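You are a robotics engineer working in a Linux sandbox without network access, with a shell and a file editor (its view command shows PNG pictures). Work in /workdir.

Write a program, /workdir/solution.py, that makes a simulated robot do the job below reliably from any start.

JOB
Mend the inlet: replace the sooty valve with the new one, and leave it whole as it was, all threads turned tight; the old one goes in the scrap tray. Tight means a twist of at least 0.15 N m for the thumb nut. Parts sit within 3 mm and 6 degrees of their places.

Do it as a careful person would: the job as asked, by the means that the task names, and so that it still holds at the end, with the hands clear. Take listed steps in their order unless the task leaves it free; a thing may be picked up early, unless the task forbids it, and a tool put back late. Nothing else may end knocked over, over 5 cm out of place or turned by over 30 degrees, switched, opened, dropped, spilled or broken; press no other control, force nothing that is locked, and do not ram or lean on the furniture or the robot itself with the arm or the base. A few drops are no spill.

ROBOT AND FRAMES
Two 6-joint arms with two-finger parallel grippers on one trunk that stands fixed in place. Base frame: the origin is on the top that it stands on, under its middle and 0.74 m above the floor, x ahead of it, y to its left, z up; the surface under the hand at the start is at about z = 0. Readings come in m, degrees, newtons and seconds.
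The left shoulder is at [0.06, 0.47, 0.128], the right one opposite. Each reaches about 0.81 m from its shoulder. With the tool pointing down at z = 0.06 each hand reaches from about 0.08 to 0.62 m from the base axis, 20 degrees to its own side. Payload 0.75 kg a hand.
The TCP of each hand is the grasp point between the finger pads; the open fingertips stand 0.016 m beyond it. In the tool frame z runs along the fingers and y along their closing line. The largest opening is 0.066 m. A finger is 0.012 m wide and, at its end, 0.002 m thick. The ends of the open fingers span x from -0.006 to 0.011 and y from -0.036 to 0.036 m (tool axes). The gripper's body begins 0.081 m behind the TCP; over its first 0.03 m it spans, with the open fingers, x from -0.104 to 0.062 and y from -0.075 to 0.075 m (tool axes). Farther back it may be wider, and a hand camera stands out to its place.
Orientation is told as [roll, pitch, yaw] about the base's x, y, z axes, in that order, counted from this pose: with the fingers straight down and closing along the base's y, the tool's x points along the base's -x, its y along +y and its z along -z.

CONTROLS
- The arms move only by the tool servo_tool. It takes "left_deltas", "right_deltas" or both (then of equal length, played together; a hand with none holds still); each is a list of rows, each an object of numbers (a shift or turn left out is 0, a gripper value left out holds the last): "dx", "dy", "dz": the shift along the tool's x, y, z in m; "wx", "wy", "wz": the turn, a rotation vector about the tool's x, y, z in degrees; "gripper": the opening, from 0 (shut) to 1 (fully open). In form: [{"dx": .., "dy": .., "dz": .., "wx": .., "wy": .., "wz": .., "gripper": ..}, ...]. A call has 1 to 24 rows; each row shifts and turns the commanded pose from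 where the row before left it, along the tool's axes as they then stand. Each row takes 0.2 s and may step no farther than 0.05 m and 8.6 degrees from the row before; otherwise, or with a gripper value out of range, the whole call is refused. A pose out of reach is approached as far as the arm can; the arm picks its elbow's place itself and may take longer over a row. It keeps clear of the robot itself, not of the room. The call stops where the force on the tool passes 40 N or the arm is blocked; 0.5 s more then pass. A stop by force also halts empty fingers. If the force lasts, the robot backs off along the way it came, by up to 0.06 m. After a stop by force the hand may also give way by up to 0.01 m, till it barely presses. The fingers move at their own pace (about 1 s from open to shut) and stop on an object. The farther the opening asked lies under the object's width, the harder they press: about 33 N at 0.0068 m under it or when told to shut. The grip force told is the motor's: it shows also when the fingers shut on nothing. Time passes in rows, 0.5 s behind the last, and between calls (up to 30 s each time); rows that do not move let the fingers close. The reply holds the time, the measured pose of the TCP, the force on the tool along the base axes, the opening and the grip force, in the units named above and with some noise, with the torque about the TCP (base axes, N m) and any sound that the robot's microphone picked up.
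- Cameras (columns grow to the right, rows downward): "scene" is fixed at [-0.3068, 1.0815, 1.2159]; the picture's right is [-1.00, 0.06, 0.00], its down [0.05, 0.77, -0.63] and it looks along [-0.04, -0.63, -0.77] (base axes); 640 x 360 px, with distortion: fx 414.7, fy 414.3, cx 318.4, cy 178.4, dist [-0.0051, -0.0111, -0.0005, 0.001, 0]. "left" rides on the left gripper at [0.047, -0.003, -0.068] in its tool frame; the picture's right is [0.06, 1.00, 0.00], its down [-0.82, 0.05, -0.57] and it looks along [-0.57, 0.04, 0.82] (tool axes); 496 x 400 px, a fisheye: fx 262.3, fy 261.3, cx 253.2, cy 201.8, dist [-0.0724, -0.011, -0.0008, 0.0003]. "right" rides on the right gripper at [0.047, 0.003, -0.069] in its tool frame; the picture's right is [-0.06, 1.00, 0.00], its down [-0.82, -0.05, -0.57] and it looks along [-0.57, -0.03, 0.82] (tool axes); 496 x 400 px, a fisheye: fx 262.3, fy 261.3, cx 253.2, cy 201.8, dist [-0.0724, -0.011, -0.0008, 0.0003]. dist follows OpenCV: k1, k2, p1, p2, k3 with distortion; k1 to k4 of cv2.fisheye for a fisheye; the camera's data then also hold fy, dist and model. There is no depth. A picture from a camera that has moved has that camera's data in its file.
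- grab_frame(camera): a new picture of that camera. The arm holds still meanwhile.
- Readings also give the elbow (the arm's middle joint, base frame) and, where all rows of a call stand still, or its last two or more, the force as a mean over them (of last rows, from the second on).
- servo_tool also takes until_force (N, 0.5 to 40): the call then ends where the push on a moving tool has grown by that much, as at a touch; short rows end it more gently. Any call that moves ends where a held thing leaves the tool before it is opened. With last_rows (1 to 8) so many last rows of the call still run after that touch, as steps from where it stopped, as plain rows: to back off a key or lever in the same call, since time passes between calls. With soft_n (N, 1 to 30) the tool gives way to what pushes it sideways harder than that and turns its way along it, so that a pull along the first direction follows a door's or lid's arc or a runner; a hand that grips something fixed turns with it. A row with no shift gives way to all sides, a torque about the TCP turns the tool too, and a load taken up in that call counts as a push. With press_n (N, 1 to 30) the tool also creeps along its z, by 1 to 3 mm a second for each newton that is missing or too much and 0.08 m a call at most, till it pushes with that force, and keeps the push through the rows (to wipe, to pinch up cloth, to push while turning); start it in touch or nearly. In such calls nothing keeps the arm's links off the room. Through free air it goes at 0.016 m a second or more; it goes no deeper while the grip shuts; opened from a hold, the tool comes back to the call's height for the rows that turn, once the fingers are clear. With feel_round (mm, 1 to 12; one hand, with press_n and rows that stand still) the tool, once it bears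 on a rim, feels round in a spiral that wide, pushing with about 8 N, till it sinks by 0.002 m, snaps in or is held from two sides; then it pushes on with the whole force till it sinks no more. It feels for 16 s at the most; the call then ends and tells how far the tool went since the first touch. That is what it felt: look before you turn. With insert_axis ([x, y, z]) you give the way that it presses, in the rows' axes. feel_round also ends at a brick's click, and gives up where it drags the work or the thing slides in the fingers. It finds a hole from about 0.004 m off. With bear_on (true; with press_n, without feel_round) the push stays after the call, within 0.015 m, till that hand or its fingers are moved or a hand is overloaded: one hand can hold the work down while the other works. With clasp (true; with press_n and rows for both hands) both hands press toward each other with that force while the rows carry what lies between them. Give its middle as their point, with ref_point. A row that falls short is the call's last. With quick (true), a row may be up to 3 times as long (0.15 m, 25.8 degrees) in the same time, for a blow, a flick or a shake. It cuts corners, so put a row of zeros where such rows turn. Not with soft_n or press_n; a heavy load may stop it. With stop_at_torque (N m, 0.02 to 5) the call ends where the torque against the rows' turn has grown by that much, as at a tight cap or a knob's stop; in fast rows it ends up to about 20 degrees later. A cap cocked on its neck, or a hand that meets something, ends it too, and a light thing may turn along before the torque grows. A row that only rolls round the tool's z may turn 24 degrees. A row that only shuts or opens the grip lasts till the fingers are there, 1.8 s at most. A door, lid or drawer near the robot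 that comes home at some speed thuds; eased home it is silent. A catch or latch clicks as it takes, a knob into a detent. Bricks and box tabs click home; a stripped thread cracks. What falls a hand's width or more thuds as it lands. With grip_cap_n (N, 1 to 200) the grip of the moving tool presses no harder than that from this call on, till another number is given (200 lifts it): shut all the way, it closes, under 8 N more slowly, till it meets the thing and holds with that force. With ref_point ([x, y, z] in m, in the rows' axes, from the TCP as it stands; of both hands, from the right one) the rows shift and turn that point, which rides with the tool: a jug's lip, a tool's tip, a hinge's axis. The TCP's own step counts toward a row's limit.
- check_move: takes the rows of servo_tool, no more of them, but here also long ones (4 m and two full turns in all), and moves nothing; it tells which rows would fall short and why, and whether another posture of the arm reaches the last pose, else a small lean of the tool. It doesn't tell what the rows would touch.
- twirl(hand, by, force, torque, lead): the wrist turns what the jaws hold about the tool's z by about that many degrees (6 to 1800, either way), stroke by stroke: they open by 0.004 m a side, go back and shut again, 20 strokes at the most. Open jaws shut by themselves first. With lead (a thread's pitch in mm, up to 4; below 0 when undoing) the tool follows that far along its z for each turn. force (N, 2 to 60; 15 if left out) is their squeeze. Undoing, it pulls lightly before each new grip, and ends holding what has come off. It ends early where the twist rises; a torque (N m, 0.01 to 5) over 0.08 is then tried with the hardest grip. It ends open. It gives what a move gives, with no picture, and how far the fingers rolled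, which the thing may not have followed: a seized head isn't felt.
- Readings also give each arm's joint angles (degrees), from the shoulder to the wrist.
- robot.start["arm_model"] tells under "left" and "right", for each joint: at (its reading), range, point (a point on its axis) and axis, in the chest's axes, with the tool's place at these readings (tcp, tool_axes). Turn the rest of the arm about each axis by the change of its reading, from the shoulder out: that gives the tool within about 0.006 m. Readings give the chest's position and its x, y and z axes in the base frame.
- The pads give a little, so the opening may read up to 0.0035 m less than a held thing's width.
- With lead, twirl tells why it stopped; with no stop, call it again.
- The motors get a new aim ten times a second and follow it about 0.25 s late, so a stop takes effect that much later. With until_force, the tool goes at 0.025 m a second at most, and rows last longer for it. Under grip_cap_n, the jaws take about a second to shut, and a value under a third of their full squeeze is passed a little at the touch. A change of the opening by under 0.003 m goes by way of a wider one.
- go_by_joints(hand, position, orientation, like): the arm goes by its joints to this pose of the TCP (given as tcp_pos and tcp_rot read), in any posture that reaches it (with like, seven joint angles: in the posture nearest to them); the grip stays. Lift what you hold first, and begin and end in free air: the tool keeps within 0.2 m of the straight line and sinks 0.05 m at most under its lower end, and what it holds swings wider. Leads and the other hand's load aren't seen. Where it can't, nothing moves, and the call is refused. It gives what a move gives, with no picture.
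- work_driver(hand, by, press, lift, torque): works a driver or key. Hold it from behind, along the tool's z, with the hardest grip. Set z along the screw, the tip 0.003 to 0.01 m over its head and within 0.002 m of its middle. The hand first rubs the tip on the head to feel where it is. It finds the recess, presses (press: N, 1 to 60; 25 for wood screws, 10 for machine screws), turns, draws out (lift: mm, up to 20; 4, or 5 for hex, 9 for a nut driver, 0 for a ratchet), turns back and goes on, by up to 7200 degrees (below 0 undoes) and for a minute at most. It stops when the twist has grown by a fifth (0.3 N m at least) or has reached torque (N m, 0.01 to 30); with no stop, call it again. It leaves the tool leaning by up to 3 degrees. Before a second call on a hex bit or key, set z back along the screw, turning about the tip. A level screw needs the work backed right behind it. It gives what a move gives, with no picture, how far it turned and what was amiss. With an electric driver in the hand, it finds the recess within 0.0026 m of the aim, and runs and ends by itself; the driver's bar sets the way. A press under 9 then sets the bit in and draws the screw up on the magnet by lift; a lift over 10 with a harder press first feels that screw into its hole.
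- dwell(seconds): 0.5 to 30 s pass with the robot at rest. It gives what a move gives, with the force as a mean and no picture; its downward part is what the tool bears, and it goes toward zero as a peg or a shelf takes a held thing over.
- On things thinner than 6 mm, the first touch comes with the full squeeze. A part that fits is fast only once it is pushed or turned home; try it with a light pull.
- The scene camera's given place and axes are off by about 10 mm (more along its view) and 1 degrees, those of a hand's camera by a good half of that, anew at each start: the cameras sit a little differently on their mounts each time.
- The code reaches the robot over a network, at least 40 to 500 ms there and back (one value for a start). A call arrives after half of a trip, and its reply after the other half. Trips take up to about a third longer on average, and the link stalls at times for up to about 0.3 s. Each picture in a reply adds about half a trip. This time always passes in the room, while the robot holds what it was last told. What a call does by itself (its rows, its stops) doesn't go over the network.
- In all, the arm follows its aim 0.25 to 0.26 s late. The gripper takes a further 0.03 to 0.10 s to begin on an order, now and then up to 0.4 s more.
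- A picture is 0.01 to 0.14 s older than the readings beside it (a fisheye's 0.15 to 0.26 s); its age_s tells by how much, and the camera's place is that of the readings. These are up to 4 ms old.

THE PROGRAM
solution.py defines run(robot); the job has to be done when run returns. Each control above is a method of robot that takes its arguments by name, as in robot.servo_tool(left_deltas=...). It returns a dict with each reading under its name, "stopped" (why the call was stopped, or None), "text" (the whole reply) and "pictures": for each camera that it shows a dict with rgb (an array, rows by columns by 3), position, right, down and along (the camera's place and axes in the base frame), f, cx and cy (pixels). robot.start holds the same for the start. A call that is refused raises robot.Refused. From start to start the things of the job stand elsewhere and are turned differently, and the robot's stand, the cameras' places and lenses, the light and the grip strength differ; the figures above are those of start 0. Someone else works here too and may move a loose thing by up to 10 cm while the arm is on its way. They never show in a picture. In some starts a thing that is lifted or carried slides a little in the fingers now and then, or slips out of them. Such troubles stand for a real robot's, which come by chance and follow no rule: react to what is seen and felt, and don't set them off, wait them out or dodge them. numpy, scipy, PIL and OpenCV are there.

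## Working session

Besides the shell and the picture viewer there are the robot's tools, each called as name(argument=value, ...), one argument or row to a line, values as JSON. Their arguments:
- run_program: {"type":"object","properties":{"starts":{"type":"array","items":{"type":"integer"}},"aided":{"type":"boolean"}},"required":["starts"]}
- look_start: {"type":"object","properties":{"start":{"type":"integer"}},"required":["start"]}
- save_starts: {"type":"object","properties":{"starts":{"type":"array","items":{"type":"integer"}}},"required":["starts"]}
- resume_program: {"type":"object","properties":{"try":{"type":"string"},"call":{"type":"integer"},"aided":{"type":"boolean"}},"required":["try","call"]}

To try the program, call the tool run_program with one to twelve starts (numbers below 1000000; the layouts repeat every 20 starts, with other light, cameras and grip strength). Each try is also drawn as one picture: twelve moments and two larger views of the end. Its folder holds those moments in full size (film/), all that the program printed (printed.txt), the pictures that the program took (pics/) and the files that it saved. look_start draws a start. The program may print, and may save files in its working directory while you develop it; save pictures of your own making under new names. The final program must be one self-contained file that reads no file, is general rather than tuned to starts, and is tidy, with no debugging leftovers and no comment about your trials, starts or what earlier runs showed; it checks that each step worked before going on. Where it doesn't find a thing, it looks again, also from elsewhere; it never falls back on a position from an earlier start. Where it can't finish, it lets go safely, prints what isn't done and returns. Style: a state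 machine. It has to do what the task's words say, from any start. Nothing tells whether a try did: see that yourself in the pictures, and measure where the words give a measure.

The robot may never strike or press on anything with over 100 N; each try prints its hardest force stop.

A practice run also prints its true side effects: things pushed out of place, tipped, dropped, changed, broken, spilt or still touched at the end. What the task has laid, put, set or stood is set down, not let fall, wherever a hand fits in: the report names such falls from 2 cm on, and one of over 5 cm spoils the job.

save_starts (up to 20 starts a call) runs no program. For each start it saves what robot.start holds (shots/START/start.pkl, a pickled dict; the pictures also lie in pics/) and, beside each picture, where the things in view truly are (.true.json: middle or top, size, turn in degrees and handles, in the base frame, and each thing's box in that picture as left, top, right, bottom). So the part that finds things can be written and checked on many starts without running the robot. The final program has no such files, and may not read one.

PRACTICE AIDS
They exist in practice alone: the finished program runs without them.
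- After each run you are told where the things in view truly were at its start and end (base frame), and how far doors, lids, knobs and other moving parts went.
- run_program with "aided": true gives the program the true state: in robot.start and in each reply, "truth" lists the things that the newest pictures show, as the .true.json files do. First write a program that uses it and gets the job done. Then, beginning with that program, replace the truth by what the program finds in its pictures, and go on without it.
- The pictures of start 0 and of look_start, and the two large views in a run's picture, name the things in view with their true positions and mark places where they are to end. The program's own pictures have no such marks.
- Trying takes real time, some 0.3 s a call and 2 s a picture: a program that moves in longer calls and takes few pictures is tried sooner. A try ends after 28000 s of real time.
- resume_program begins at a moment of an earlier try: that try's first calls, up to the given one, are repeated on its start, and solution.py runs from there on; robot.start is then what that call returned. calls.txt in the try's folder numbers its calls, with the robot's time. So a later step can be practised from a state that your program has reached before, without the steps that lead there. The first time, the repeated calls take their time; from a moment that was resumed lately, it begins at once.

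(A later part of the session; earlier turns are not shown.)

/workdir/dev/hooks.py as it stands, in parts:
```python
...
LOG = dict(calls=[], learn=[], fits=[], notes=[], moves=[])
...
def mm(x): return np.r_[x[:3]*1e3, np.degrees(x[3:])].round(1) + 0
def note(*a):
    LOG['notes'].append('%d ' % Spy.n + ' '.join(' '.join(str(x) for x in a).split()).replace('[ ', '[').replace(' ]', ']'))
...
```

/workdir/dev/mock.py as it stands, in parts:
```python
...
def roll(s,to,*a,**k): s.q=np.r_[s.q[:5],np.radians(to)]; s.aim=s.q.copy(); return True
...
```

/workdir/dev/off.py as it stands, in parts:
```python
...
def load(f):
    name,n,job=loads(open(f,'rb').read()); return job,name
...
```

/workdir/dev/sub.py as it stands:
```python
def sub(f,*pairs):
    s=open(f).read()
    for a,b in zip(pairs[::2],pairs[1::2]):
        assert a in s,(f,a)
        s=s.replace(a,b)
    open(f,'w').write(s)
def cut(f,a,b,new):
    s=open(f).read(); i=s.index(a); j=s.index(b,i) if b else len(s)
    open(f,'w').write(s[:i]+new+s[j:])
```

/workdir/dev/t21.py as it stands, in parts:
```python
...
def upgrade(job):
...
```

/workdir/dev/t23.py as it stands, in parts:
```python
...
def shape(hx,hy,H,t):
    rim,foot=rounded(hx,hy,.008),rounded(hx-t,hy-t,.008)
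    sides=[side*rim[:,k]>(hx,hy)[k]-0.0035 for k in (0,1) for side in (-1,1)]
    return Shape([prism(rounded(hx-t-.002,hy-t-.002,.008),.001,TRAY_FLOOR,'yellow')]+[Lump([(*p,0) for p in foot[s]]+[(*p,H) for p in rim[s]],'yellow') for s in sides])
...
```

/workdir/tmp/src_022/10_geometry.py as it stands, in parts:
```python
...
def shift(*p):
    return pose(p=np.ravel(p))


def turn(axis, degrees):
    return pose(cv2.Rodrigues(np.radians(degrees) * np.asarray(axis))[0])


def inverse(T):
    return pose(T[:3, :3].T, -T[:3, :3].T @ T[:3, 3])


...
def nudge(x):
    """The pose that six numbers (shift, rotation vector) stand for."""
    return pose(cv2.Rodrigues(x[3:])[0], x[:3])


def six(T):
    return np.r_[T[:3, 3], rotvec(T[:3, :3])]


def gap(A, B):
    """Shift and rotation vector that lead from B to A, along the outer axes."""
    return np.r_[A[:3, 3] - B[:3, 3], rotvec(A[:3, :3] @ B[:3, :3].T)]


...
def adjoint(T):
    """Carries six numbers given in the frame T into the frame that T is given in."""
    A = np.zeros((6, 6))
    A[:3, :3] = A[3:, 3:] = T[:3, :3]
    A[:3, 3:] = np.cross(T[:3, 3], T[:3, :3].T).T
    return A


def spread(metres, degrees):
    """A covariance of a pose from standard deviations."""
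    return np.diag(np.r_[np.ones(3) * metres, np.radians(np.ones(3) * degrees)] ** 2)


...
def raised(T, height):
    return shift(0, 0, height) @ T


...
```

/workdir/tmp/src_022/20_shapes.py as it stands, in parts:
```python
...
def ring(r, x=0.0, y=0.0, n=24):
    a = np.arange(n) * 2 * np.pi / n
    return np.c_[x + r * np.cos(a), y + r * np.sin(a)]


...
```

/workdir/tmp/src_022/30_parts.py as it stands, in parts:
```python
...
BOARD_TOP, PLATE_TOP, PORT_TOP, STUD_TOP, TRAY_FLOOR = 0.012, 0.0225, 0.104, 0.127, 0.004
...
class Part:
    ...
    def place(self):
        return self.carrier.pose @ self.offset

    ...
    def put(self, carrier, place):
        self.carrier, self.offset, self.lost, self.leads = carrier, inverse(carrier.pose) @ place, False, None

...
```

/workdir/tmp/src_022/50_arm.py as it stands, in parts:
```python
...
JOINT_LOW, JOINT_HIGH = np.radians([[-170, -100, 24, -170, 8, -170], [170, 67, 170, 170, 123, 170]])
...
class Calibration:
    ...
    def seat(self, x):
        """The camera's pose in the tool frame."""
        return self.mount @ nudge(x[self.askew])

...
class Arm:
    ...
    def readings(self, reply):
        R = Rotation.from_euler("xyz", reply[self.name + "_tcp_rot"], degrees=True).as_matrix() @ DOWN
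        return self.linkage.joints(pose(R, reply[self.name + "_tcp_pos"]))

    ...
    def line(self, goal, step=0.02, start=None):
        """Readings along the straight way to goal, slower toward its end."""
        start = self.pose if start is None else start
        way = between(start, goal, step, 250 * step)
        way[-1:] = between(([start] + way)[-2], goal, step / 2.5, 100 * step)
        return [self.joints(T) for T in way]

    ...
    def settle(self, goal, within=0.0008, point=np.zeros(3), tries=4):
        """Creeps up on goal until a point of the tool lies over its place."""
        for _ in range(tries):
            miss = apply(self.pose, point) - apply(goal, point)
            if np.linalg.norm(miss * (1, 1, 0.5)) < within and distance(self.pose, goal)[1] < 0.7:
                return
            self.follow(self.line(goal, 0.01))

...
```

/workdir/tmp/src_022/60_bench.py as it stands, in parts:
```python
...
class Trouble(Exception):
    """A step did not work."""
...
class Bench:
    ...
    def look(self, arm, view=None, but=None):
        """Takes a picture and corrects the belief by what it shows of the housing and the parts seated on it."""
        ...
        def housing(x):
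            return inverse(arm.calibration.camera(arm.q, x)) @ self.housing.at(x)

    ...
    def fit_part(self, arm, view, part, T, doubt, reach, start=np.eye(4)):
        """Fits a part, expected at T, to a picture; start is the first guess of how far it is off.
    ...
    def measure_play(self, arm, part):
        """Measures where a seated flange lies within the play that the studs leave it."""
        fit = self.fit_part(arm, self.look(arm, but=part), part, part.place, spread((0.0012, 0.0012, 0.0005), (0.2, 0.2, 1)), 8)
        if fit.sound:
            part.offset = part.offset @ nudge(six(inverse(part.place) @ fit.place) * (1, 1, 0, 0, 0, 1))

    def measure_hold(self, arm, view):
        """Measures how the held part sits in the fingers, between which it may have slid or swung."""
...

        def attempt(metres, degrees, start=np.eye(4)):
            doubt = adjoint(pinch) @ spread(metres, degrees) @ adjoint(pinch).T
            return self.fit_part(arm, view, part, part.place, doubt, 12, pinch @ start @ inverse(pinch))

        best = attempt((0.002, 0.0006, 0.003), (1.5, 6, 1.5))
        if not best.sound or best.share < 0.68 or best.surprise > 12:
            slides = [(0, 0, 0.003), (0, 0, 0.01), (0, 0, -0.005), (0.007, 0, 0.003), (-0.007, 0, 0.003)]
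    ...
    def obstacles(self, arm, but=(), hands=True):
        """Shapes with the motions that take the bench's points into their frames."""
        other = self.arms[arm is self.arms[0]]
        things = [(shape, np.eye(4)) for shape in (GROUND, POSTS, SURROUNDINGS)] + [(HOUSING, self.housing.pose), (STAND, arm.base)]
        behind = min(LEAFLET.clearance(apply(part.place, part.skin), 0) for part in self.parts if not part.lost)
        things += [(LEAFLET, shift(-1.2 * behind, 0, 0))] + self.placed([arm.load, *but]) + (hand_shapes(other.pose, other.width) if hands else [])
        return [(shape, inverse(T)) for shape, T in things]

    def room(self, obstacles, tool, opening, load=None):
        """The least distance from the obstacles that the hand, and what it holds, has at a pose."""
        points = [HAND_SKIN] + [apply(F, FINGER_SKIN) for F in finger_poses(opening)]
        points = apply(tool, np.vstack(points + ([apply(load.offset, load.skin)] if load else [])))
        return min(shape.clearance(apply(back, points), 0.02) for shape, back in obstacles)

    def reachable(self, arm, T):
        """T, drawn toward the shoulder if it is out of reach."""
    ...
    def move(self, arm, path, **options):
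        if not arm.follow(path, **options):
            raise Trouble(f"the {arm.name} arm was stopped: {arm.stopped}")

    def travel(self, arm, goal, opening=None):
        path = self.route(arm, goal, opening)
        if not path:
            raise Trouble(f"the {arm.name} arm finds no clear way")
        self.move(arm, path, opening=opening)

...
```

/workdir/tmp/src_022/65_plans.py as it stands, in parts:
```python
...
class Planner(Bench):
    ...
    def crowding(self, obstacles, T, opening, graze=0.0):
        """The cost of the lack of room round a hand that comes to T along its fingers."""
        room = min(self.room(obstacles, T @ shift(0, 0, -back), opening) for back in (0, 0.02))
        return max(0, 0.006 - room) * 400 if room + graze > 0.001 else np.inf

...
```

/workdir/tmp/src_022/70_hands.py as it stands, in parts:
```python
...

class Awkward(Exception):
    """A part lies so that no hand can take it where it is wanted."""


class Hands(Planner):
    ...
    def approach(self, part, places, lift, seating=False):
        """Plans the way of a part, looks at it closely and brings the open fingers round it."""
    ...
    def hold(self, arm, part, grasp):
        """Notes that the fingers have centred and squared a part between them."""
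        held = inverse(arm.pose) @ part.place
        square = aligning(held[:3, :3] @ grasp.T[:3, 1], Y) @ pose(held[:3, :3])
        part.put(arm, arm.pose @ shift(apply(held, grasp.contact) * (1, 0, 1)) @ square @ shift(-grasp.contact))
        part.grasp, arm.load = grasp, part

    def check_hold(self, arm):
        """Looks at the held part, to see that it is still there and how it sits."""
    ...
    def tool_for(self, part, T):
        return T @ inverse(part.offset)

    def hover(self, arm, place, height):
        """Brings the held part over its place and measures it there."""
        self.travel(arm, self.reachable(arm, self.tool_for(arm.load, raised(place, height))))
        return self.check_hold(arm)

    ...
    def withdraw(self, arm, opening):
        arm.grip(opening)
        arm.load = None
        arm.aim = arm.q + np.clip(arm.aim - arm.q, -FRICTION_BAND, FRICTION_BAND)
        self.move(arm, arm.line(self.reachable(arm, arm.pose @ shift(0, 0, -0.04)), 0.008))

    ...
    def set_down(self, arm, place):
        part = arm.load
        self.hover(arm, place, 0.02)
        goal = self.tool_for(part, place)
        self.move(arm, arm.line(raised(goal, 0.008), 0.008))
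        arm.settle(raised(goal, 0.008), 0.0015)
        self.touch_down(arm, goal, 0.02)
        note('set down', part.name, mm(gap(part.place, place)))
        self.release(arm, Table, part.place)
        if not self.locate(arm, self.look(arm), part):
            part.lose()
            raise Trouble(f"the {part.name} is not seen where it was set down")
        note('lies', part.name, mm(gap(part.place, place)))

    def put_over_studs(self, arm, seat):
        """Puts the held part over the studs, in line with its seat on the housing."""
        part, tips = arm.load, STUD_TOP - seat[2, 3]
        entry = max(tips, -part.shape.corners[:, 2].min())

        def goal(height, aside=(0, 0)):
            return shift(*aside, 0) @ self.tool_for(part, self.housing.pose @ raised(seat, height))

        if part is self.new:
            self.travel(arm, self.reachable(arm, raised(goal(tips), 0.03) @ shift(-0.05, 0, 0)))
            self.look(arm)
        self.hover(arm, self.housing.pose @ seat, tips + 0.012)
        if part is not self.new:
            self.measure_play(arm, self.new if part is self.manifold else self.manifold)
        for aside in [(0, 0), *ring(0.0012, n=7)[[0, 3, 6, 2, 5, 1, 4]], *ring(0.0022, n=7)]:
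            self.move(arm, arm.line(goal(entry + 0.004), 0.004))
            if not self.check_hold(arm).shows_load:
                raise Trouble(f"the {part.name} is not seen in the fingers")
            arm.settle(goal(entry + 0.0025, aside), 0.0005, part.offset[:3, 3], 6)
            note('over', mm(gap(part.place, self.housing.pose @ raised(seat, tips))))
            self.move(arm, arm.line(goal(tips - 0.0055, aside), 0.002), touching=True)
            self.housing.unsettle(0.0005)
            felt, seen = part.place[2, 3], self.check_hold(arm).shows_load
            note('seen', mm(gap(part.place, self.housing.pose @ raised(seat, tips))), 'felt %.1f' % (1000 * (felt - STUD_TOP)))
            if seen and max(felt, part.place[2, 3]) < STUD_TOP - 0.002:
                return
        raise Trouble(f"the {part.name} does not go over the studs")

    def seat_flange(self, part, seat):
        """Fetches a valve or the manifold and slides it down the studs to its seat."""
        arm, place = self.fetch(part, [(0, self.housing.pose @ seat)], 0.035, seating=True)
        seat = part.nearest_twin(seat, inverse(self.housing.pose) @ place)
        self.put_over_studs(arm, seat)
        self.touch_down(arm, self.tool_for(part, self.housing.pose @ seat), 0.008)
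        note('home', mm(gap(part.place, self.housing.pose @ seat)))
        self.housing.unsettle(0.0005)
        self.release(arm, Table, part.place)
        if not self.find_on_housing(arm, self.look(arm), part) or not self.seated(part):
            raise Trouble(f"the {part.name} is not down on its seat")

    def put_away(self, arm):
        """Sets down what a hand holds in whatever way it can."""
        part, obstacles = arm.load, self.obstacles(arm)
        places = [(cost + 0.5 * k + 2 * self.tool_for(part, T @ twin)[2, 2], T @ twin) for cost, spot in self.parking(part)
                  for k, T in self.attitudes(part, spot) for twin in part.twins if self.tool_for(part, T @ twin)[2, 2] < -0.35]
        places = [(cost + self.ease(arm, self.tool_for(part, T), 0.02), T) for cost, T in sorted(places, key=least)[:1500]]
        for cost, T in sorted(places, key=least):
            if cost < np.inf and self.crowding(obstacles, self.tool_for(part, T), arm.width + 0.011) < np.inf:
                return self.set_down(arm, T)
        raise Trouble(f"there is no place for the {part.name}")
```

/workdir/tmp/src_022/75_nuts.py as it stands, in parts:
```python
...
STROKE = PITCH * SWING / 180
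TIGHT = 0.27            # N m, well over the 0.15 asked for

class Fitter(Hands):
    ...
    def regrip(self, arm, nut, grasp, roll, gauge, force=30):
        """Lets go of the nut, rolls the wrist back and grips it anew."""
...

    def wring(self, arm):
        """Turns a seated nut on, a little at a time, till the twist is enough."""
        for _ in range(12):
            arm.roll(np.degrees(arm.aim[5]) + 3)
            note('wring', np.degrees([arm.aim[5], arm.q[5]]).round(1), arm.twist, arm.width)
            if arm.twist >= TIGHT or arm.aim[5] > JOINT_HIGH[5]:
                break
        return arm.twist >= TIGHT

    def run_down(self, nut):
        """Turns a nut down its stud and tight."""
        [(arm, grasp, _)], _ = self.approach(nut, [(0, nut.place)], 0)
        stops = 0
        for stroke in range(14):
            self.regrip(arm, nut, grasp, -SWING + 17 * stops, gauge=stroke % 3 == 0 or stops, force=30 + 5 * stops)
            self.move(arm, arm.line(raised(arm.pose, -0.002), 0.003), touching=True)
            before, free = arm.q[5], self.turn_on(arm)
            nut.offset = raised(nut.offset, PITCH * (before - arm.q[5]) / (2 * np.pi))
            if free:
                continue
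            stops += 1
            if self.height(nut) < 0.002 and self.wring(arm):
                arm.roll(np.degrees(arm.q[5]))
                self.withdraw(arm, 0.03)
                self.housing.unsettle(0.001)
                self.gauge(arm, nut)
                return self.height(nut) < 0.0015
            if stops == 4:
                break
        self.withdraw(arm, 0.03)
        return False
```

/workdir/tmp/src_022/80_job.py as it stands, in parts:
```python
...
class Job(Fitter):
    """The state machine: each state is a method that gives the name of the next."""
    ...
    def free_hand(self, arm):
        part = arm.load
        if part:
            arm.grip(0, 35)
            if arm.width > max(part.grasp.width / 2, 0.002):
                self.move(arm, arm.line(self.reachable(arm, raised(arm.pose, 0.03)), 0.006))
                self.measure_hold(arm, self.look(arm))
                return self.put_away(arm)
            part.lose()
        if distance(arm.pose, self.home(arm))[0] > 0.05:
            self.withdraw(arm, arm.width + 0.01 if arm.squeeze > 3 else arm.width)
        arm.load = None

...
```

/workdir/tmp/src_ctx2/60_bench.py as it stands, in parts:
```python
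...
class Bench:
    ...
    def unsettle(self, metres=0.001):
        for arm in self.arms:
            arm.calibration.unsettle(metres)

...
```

View /workdir/tmp/m.png

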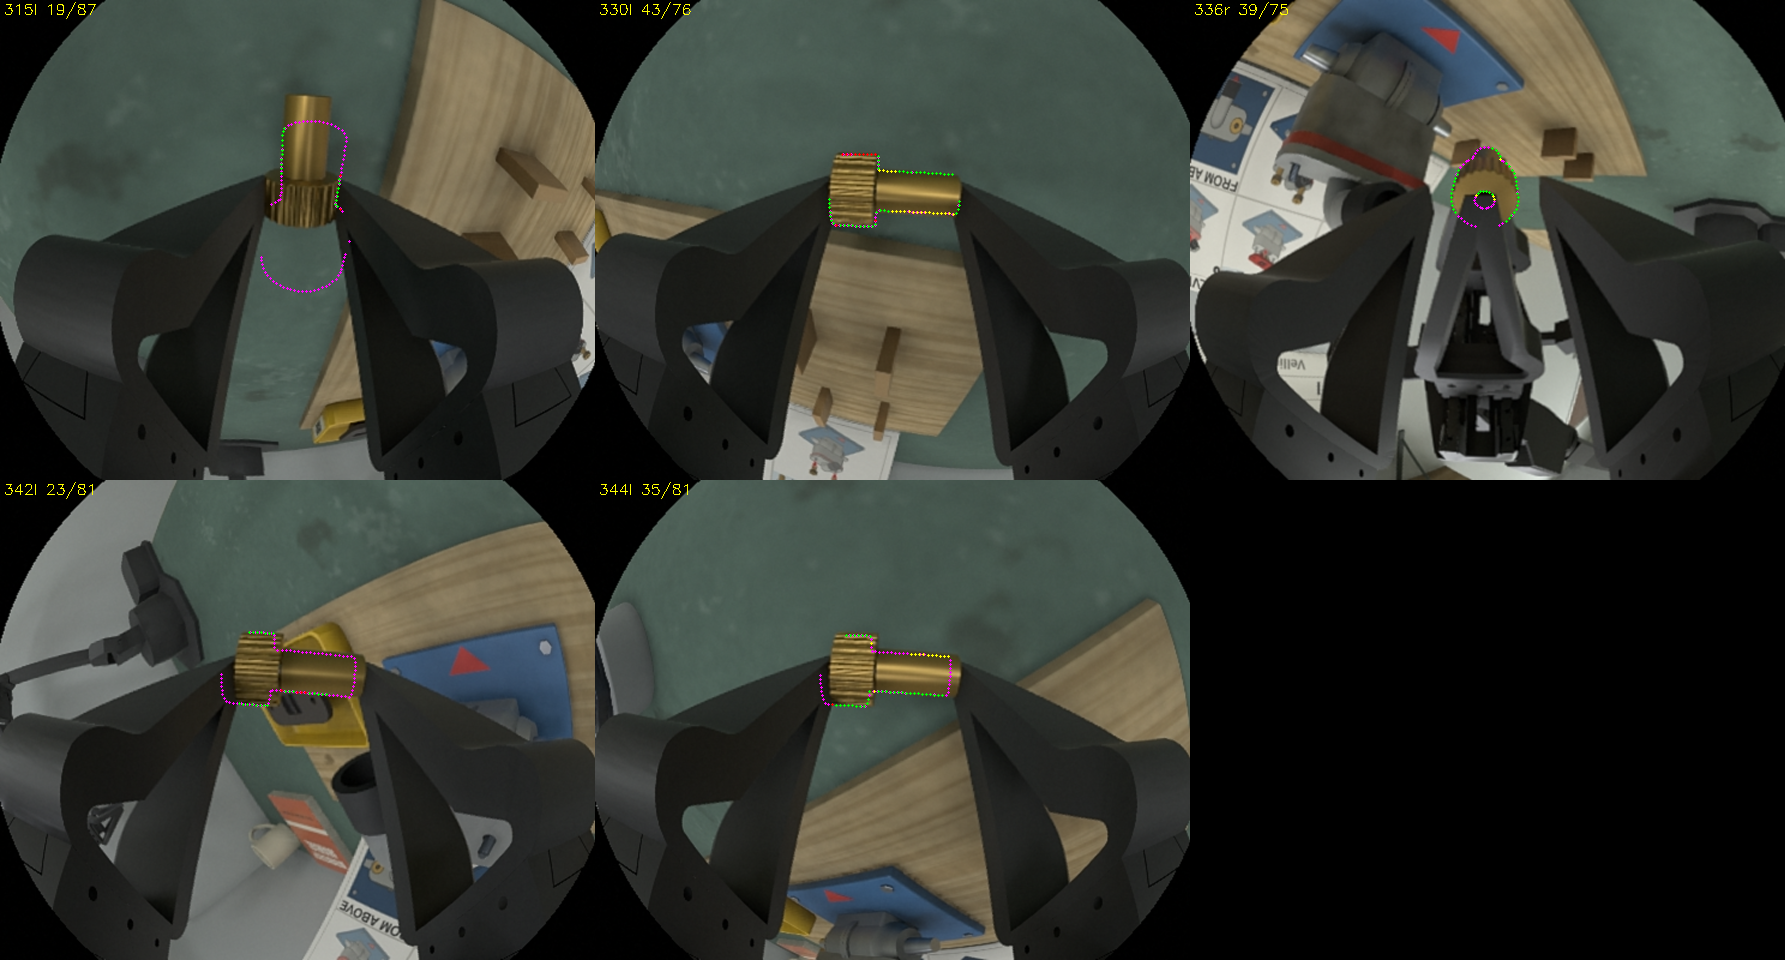

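```bash
cd /workdir; python3 - <<'E'
import sys; sys.path.insert(0,'dev')
from sub import *
sub('src/30_parts.py',"self.carrier, self.offset, self.lost, self.leads = carrier, inverse(carrier.pose) @ place, False, None",
"self.carrier, self.offset, self.lost, self.leads = carrier, nudge(six(inverse(carrier.pose) @ place)), False, None")
sub('src/60_bench.py',"""        def attempt(metres, degrees, start=np.eye(4)):
            doubt = adjoint(pinch) @ spread(metres, degrees) @ adjoint(pinch).T
            return self.fit_part(arm, view, part, part.place, doubt, 12, pinch @ start @ inverse(pinch))

        best = attempt((0.002, 0.0006, 0.003), (1.5, 6, 1.5))
""","""        def attempt(metres, degrees, start=np.eye(4), reach=12):
            doubt = adjoint(pinch) @ spread(metres, degrees) @ adjoint(pinch).T
            return self.fit_part(arm, view, part, part.place, doubt, reach, pinch @ start @ inverse(pinch))

        best = max((attempt((0.002, 0.0006, 0.003), (1.5, 6, 1.5), reach=reach) for reach in (12, 3)), key=lambda fit: fit.score)
""")
cut('src/70_hands.py','    def put_over_studs','    def seat_flange','''    def put_over_studs(self, arm, seat):
        """Puts the held part over the studs, in line with its seat on the housing."""
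        part, tips = arm.load, STUD_TOP - seat[2, 3]
        entry = max(tips, -part.shape.corners[:, 2].min())

        def goal(height, aim=(0, 0)):
            outward = (arm.base @ turn(Z, np.degrees(arm.q[0])))[:2, :2]
            return shift(*outward @ aim, 0) @ self.tool_for(part, self.housing.pose @ raised(seat, height))

        if part is self.new:
            self.travel(arm, self.reachable(arm, raised(goal(tips), 0.03) @ shift(-0.05, 0, 0)))
            self.look(arm)
        self.hover(arm, self.housing.pose @ seat, tips + 0.012)
        if part is not self.new:
            self.measure_play(arm, self.new if part is self.manifold else self.manifold)
        for aim in STUD_AIMS:
            self.move(arm, arm.line(goal(entry + 0.004), 0.004))
            if not self.check_hold(arm).shows_load:
                raise Trouble(f"the {part.name} is not seen in the fingers")
            arm.settle(goal(entry + 0.0025, aim), 0.0005, part.offset[:3, 3], 6)
            note('over', mm(gap(part.place, self.housing.pose @ raised(seat, tips))))
            self.move(arm, arm.line(goal(tips - 0.0055, aim), 0.002), touching=True)
            if part not in self.nuts and 0.0005 < STUD_TOP - part.place[2, 3] < 0.003:
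                note('again', 1000 * (part.place[2, 3] - STUD_TOP))
                self.move(arm, arm.line(goal(tips - 0.0085, aim), 0.002), touching=True)
            self.housing.unsettle(0.0005)
            felt, seen = part.place[2, 3], self.check_hold(arm).shows_load
            note('seen', mm(gap(part.place, self.housing.pose @ raised(seat, tips))), 'felt %.1f' % (1000 * (felt - STUD_TOP)))
            if seen and max(felt, part.place[2, 3]) < STUD_TOP - (0.0016 if part in self.nuts else 0.002):
                return
        raise Trouble(f"the {part.name} does not go over the studs")

''')
sub('src/70_hands.py','''class Awkward(Exception):''','''# Where to aim in turn beside the studs, with x outward from the shoulder: the soft arm swings out a little as it sinks.
STUD_AIMS = [(-0.0007, 0), *ring(0.0009, -0.0007, n=6)[[3, 1, 5, 2, 4, 0]], *ring(0.0018, -0.0007, n=7)[[3, 6, 2, 5, 1, 4, 0]]]


class Awkward(Exception):''',
'''        for cost, T in sorted(places, key=least):
            if cost < np.inf and self.crowding(obstacles, self.tool_for(part, T), arm.width + 0.011) < np.inf:
''','''        for graze, (cost, T) in itertools.product((0, 0.004, 0.015), sorted(places, key=least)):
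            if cost < np.inf and self.crowding(obstacles, self.tool_for(part, T), arm.width + 0.011, graze) < np.inf:
''')
sub('src/80_job.py','''                self.measure_hold(arm, self.look(arm))
                return self.put_away''','''                self.hold(arm, part, part.grasp)
                self.measure_hold(arm, self.look(arm))
                return self.put_away''')
E
cd dev; cat > t29.py <<'E'
from t21 import *
job,name=load('/workdir/runs/022_start52/state_400.pkl'); upgrade(job)
arm=job.arms[1]; part=arm.load; part.put(arm,part.place); print(mm(six(part.offset@part.grasp.T)))
Job.set_down=lambda s,arm,T: print('set down',mm(six(T)),s.room(s.obstacles(arm),s.tool_for(part,T),arm.width+.011))
t=time.process_time(); job.put_away(arm); print(time.process_time()-t)
E
python3 t29.py; (python3 mock.py layouts 0 3 7 > ../tmp/a.txt 2>&1 & python3 mock.py layouts 12 15 19 > ../tmp/b.txt 2>&1; wait); cat ../tmp/a.txt ../tmp/b.txt | cut -c1-200
```

```text
[  3.    1.6 -19.9   4.4  -2.8  -2. ]
set down [-194.9 -239.4    0.     0.     0.    45. ] -0.010335130527545663
1.5606384599999998
0 [-0.26  0.08] 0.42 0.26 0.47 0.39 0.41 0.49 0.41 0.29 | [-165 -160 0] [70 -160 12] [14 -330 0]  19s
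3 [-0.31 -0.02] 0.41 0.30 0.48 0.39 0.56 0.49 0.40 0.29 | [70 330 0] [70 -160 12] [14 -330 0] [-5 23s
7 [-0.21  0.03] 0.33 0.42 0.44 0.36 0.51 0.43 0.36 0.44 | [70 -160 12] [70 -330 0] [-151 280 0] [ 26s
12 [-0.31  0.08] 0.38 0.30 0.47 0.39 0.66 0.48 0.37 0.29 | [-165 -120 0] [70 -160 12] [14 -330 0]  25s
15 [-0.26  0.03] 0.53 0.26 0.47 0.40 0.73 0.49 0.36 0.36 | [-165 -200 0] [70 -160 12] [14 -330 0]  25s
19 [-0.26 -0.02] 0.41 0.30 0.47 0.40 0.58 0.49 0.40 0.29 | [70 330 0] [70 -160 12] [14 -330 0] [-5 24s
```

```bash
cd /workdir; cat dev/chaos.py build.py; python3 - <<'E'
import pickle,re
L=pickle.load(open('runs/022_start45/log.pkl','rb'))
N=[l for l in L['notes'] if ' wring ' in l]
C={c[0]:c for c in L['calls']}
for l in N:
    n=int(l.split()[0]); print(l,[(t['centre'],t.get('turn'),t.get('yaw')) for t in C[n][3]['truth'] if 'nut' in t['name']])
print([t for t in C[n][3]['truth'] if 'nut' in t['name']])
E
ls runs/022_start45 start0 start0/pics; tail -5 runs/022_start45/calls.txt
```

```text
CH = dict(rng=None, due=None, drops=0, dropped=set(), now=0)
_hear = Arm.hear
def hear(s, reply):
    CH['now'] = reply['time']
    return _hear(s, reply)
Arm.hear = hear
_hold = Hands.hold
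def hold(s, arm, part, grasp):
    if CH['rng'] is None: CH['rng'] = np.random.default_rng(int(s.robot.start['pictures']['scene']['rgb'].astype(np.int64).sum()))
    rng, key = CH['rng'], s.parts.index(part)
    CH['due'] = None
    if key not in CH['dropped'] and CH['drops'] < 2 and rng.random() < (0.36 if s.laid else 0.14):
        CH['due'] = CH['now'] + rng.uniform(2, 23)
    return _hold(s, arm, part, grasp)
Hands.hold = hold
_move = Bench.move
def move(s, arm, path, **k):
    part = arm.load
    if part and part.carrier is arm and CH['due'] and not k.get('touching') and CH['now'] + 0.2 * len(path) + 1 > CH['due'] and arm.squeeze > 3:
        n = int(np.clip((CH['due'] - CH['now']) / 0.2, 1, len(path)))
        CH['due'] = None; CH['drops'] += 1; CH['dropped'].add(s.parts.index(part))
        _move(s, arm, path[:n], **k)
        note('DROP', part.name, (1000 * part.middle).round())
        arm.grip(arm.width + 0.014); arm.grip(0, 35)
        raise Trouble('dropped the ' + part.name)
    return _move(s, arm, path, **k)
Bench.move = move
"""python3 build.py [--final] [dev files...] [--state pkl]  -> solution.py"""
import sys,glob,base64,zlib
args=sys.argv[1:]
final='--final' in args
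state=None
if '--state' in args:
    i=args.index('--state'); state=args[i+1]; del args[i:i+2]
files=sorted(glob.glob('/workdir/src/*.py'))
if not final: files+=['/workdir/dev/hooks.py']+args
txt='\n\n'.join(open(f).read().rstrip('\n')+'\n' for f in files)
if state: txt+='\nSTATE=%r\n'%base64.b64encode(zlib.compress(open(state,'rb').read())).decode()
compile(txt,'solution.py','exec')
open('/workdir/solution.py','w').write(txt)
print(len(txt.splitlines()),'lines')
319 wring [-50.1 -52.3] 0.08 0.019 [([0.31, 0.008, 0.135], None, 119.0), ([0.146, -0.187, 0.018], None, -4.0)]
320 wring [-47.1 -49.4] 0.14 0.019 [([0.31, 0.008, 0.135], None, 116.0), ([0.146, -0.187, 0.018], None, -4.0)]
321 wring [-44.1 -46.5] 0.2 0.019 [([0.31, 0.008, 0.135], None, 114.0), ([0.146, -0.187, 0.018], None, -4.0)]
322 wring [-41.1 -43.8] 0.2 0.019 [([0.31, 0.008, 0.135], None, 111.0), ([0.146, -0.187, 0.018], None, -4.0)]
323 wring [-38.1 -40.9] 0.32 0.019 [([0.31, 0.008, 0.135], None, 108.0), ([0.146, -0.187, 0.018], None, -4.0)]
402 wring [-65.2 -66.9] 0.11 0.0202 [([0.31, 0.008, 0.135], None, 108.0), ([0.31, -0.068, 0.135], None, 137.0)]
403 wring [-62.2 -64.4] 0.19 0.0202 [([0.31, 0.008, 0.135], None, 108.0), ([0.31, -0.068, 0.135], None, 135.0)]
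404 wring [-59.2 -61.1] 0.19 0.0202 [([0.31, 0.008, 0.135], None, 108.0), ([0.31, -0.068, 0.135], None, 133.0)]
405 wring [-56.2 -58.4] 0.2 0.0202 [([0.31, 0.008, 0.135], None, 108.0), ([0.31, -0.068, 0.135], None, 131.0)]
406 wring [-53.2 -55.6] 0.25 0.0202 [([0.31, 0.008, 0.135], None, 108.0), ([0.31, -0.068, 0.135], None, 129.0)]
407 wring [-50.2 -52.7] 0.28 0.0202 [([0.31, 0.008, 0.135], None, 108.0), ([0.31, -0.068, 0.135], None, 127.0)]
[{'name': 'thumb nut', 'centre': [0.31, 0.008, 0.135], 'size': [0.022, 0.022, 0.036], 'yaw': 108.0, 'tilt': 0, 'foot_top_z': [0.117, 0.153]}, {'name': 'thumb nut', 'centre': [0.31, -0.068, 0.135], 'size': [0.022, 0.022, 0.036], 'yaw': 127.0, 'tilt': 0, 'foot_top_z': [0.117, 0.153]}]
runs/022_start45:
calls.txt
film
film.png
log.pkl
notes.txt
pics
printed.txt
solution.py
state_000.pkl
state_010.pkl
state_013.pkl
state_016.pkl
state_072.pkl
state_128.pkl
state_150.pkl
state_174.pkl
state_204.pkl
state_233.pkl
state_261.pkl
state_327.pkl
state_350.pkl
state_411.pkl

start0:
pics

start0/pics:
000_left.json
000_left.png
000_right.json
000_right.png
000_scene.json
000_scene.png
411 1041.7 s grab_frame
412 1048.3 s servo_tool
413 1049.4 s servo_tool
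414 1049.8 s grab_frame
415 1054.5 s servo_tool
```

```bash
cd /workdir/dev; cat > t31.py <<'E'
import glob,pickle,re,numpy as np
free=[];res=[];fin=[]
for d in sorted(glob.glob('/workdir/runs/01[67]_*')+glob.glob('/workdir/runs/02[1-9]_*')):
    L=pickle.load(open(d+'/log.pkl','rb')); C={c[0]:c for c in L['calls']}
    seqs=[]
    for l in L['notes']:
        if ' wring ' in l:
            n=int(l.split()[0]); v=[float(x) for x in re.findall(r'-?\d+\.\d*',l.split('wring')[1])]
            if not seqs or seqs[-1][-1][0]!=n-1: seqs.append([])
            seqs[-1].append([n]+v)
    fr=[c[3][k.split('_')[0]+'_moment'][2] for c in L['calls'] if c[1]=='servo_tool' and 'stop_at_torque' in c[2] and not c[3]['stopped'] for k in c[2] if k.endswith('deltas')]
    free+=fr
    out=[]
    for s in seqs:
        s=np.array(s); n0=int(s[0,0])-1; arm=[k for k in C[n0][2] if k.endswith('deltas')][0].split('_')[0]
        t=np.r_[C[n0][3][arm+'_moment'][2],s[:,3]]
        out.append(' '.join('%d'%round(100*x) for x in t))
    print(d[-11:],'free %.3f %.3f'%(np.mean(fr or [0]),np.std(fr or [0])),' | '.join(out))
E
python3 t31.py
```

```text
/016_start6 free 0.029 0.019 -16 16 22 28 | -14 18 19 17 21 26 27
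017_start10 free 0.023 0.015 -16 18 22 25 26 33
017_start11 free 0.025 0.020 -14 15 14 19 25 29 | -18 19 23 27
017_start12 free 0.032 0.026 -8 15 19 16 21 28 | -13 12 17 22 22 29
/017_start7 free 0.034 0.022 -14 22 22 25 26 31 | -16 13 19 21 25 36
/017_start8 free 0.029 0.022 -17 17 17 19 25 28 | -14 13 15 21 24 25 32
/017_start9 free 0.029 0.021 -12 13 11 13 14 22 26 27 | -11 17 24 25 31
021_start13 free 0.025 0.023 -14 17 18 25 26 27 | -12 14 27
021_start14 free 0.029 0.023 -13 18 19 20 29 | -15 15 23 26 28
021_start15 free 0.000 0.000 
021_start16 free 0.000 0.000 
021_start17 free 0.030 0.016 -12 14 14 20 25 28 | -20 18 17 22 21 26 31
021_start18 free 0.035 0.019 -14 12 23 22 25 28 | -21 19 26 28
021_start19 free 0.000 0.000 
021_start20 free 0.000 0.000 
021_start22 free 0.026 0.020 -20 17 17 27 | -11 14 16 25 22 26 33
021_start23 free 0.033 0.023 -14 13 16 21 29 | -13 13 18 23 25 26 33
021_start26 free 0.000 0.000 
021_start30 free 0.031 0.021 -15 15 13 20 23 29 | -17 17 20 21 28
022_start41 free 0.035 0.023 -14 14 17 20 23 28 | -15 20 21 28
022_start42 free 0.033 0.019 -14 18 24 28 | -15 13 19 26 30
022_start43 free 0.033 0.021 -13 19 22 24 29 | -24 22 29
022_start44 free 0.035 0.023 -14 21 22 27 | -23 18 25 32
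022_start45 free 0.028 0.015 -9 8 14 20 20 32 | -14 11 19 19 20 25 28
022_start46 free 0.031 0.013 -10 15 21 22 27 | -10 14 19 21 26 23 25 31
022_start47 free 0.032 0.021 -9 14 16 16 27 | -15 20 24 28
022_start48 free 0.024 0.023 -13 8 15 20 27 | -3 19 23 23 29
022_start49 free 0.028 0.022 -19 18 19 26 26 32 | -13 16 16 21 23 28
022_start50 free 0.029 0.022 -13 12 20 22 24 26 30 | -7 19 21 21 28
022_start51 free 0.031 0.021 -16 17 19 22 27 | -14 17 20 26 26 29
022_start52 free 0.000 0.000 
```

```bash
cd /workdir; python3 - <<'E'
import sys; sys.path.insert(0,'dev')
from sub import *
cut('src/75_nuts.py','    def wring','    def run_down','''    def wring(self, arm):
        """Turns a seated nut on, a little at a time, till the twist is enough in the mean of three readings."""
        twists = [0.0] * 3
        while np.mean(twists[-3:]) < TIGHT and len(twists) < 17 and arm.aim[5] < JOINT_HIGH[5]:
            arm.roll(np.degrees(arm.aim[5]) + 3)
            twists.append(arm.twist)
            note('wring', np.degrees([arm.aim[5], arm.q[5]]).round(1), arm.twist, arm.width)
        return np.mean(twists[-3:]) >= TIGHT

''')
sub('src/75_nuts.py',"TIGHT = 0.27            # N m, well over the 0.15 asked for","TIGHT = 0.24            # N m: the 0.15 asked for, the wrist's own friction and a margin")
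E
cat > dev/recheck.py <<'E'
_inspect = Job.inspect
def inspect(s):
    if not getattr(s, 'rechecked', 0):
        s.rechecked = 1; nut = s.tight[0]
        [(arm, grasp, _)], _ = s.approach(nut, [(0, nut.place)], 0)
        s.regrip(arm, nut, grasp, -60, gauge=True)
        for k in range(8):
            arm.roll(np.degrees(arm.aim[5]) + 1.5)
            note('recheck', np.degrees([arm.aim[5], arm.q[5]]).round(1), arm.twist, [t['yaw'] for t in LOG['calls'][-1][3].get('truth', []) if 'nut' in t['name']])
            if arm.twist > .3: break
        arm.roll(np.degrees(arm.q[5])); s.withdraw(arm, 0.03); s.housing.unsettle(0.001)
    return _inspect(s)
Job.inspect = inspect
E
python3 build.py dev/chaos.py dev/recheck.py; cd dev; python3 mock.py layouts 5 | cut -c1-200; cd ..; python3 - <<'E'
import cv2,glob
print(sorted(glob.glob('/workdir/runs/022_start44/pics/*'))[:5])
im=cv2.imread('/workdir/start0/pics/000_scene.png'); print(im.shape)
E
```

```text
2119 lines
5 [-0.31  0.03] 0.41 0.34 0.32 0.39 0.43 0.35 0.43 0.37 | [0 330 0] [-165 -160 0] [84 -160 12] [- 15s
['/workdir/runs/022_start44/pics/000_left.json', '/workdir/runs/022_start44/pics/000_left.png', '/workdir/runs/022_start44/pics/000_right.json', '/workdir/runs/022_start44/pics/000_right.png', '/workdir/runs/022_start44/pics/000_scene.json']
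(360, 640, 3)
```

View /workdir/runs/022_start45/film.png

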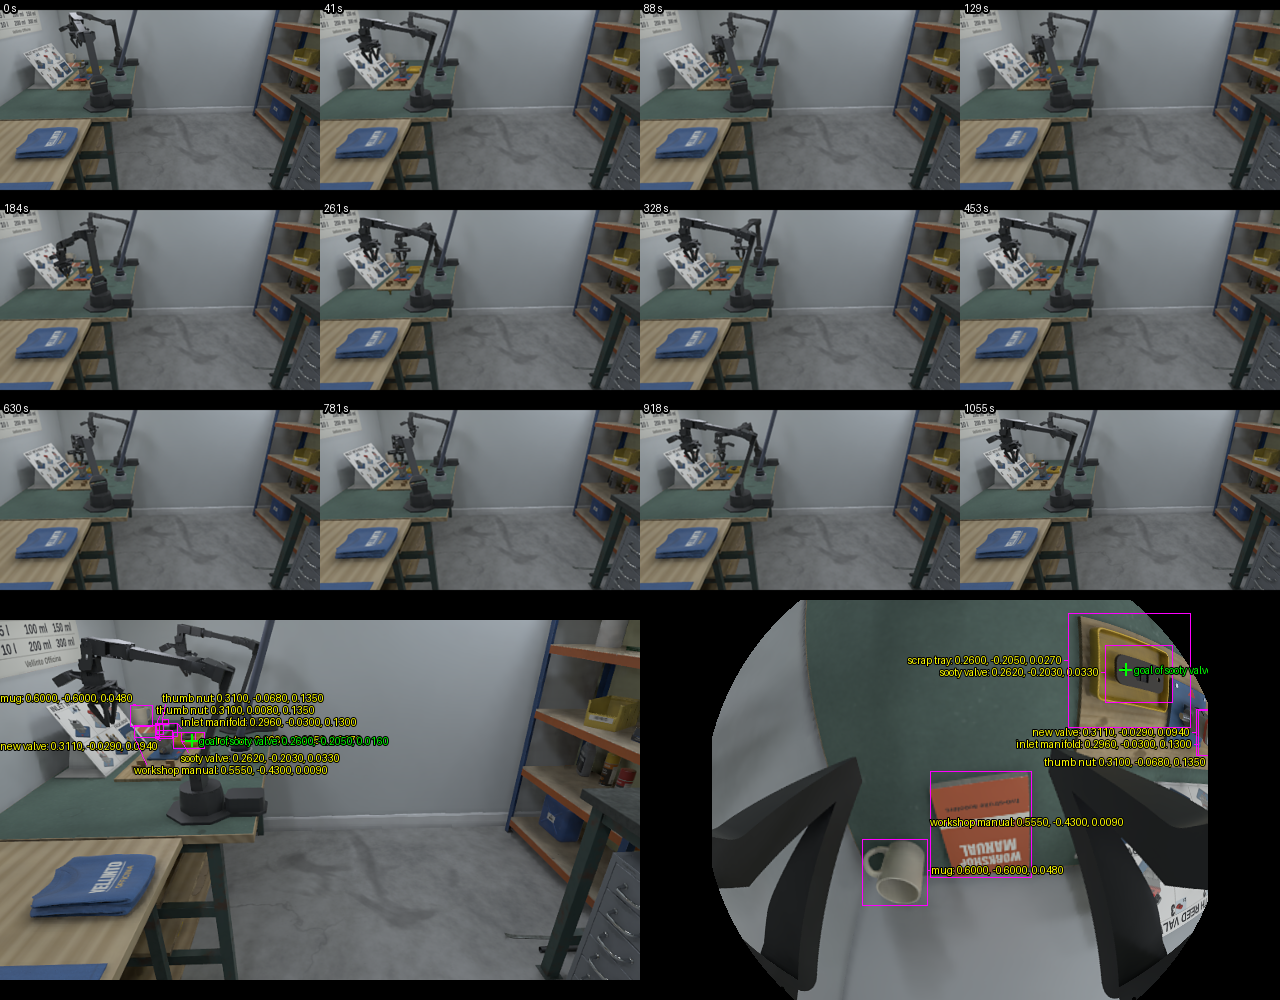

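```bash
cd /workdir; ls runs | head -8; ls tmp | head -50; ls runs/001*/pics | head -40
```

```text
002_start0
003_start0
004_start0
005_start0
006_start0
006_start1
006_start2
007_start0
65_sweep.py
70_sweep.py
a.png
a.txt
b.png
b.txt
cal3.pkl
fing.pkl
h0.png
h1.png
h2.png
h3.png
holds
m.png
m2.png
sc0.png
sc1.png
sol_017.py
src_021
src_022
src_ctx2ls: cannot access 'runs/001*/pics': No such file or directory
```

```bash
cd /workdir; python3 - <<'E'
import glob,cv2,numpy as np
best=[]
fs=[f for d in glob.glob('runs/00[2-5]*')+glob.glob('runs/022_start4[1-4]') for f in glob.glob(d+'/pics/*.png') if 'scene' not in f]
for f in fs:
    im=cv2.imread(f); w=(im.min(-1)>150)&(np.ptp(im,axis=-1)<25)
    e=cv2.Canny(im,80,160)>0
    best.append(((cv2.dilate(w.astype(np.uint8),np.ones((5,5)))>0)[e].sum(),f))
best.sort(reverse=True); print(best[:6])
ims=[cv2.resize(cv2.imread(f),None,fx=2,fy=2,interpolation=cv2.INTER_CUBIC)[::-1,::-1] for _,f in best[:2]]
cv2.imwrite('tmp/m.png',np.hstack(ims))
E
```

```text
[(np.int64(7434), 'runs/002_start0/pics/006_right.png'), (np.int64(7021), 'runs/002_start0/pics/011_right.png'), (np.int64(6613), 'runs/002_start0/pics/009_right.png'), (np.int64(6438), 'runs/004_start0/pics/020_left.png'), (np.int64(6374), 'runs/004_start0/pics/023_left.png'), (np.int64(6357), 'runs/004_start0/pics/016_right.png')]
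```

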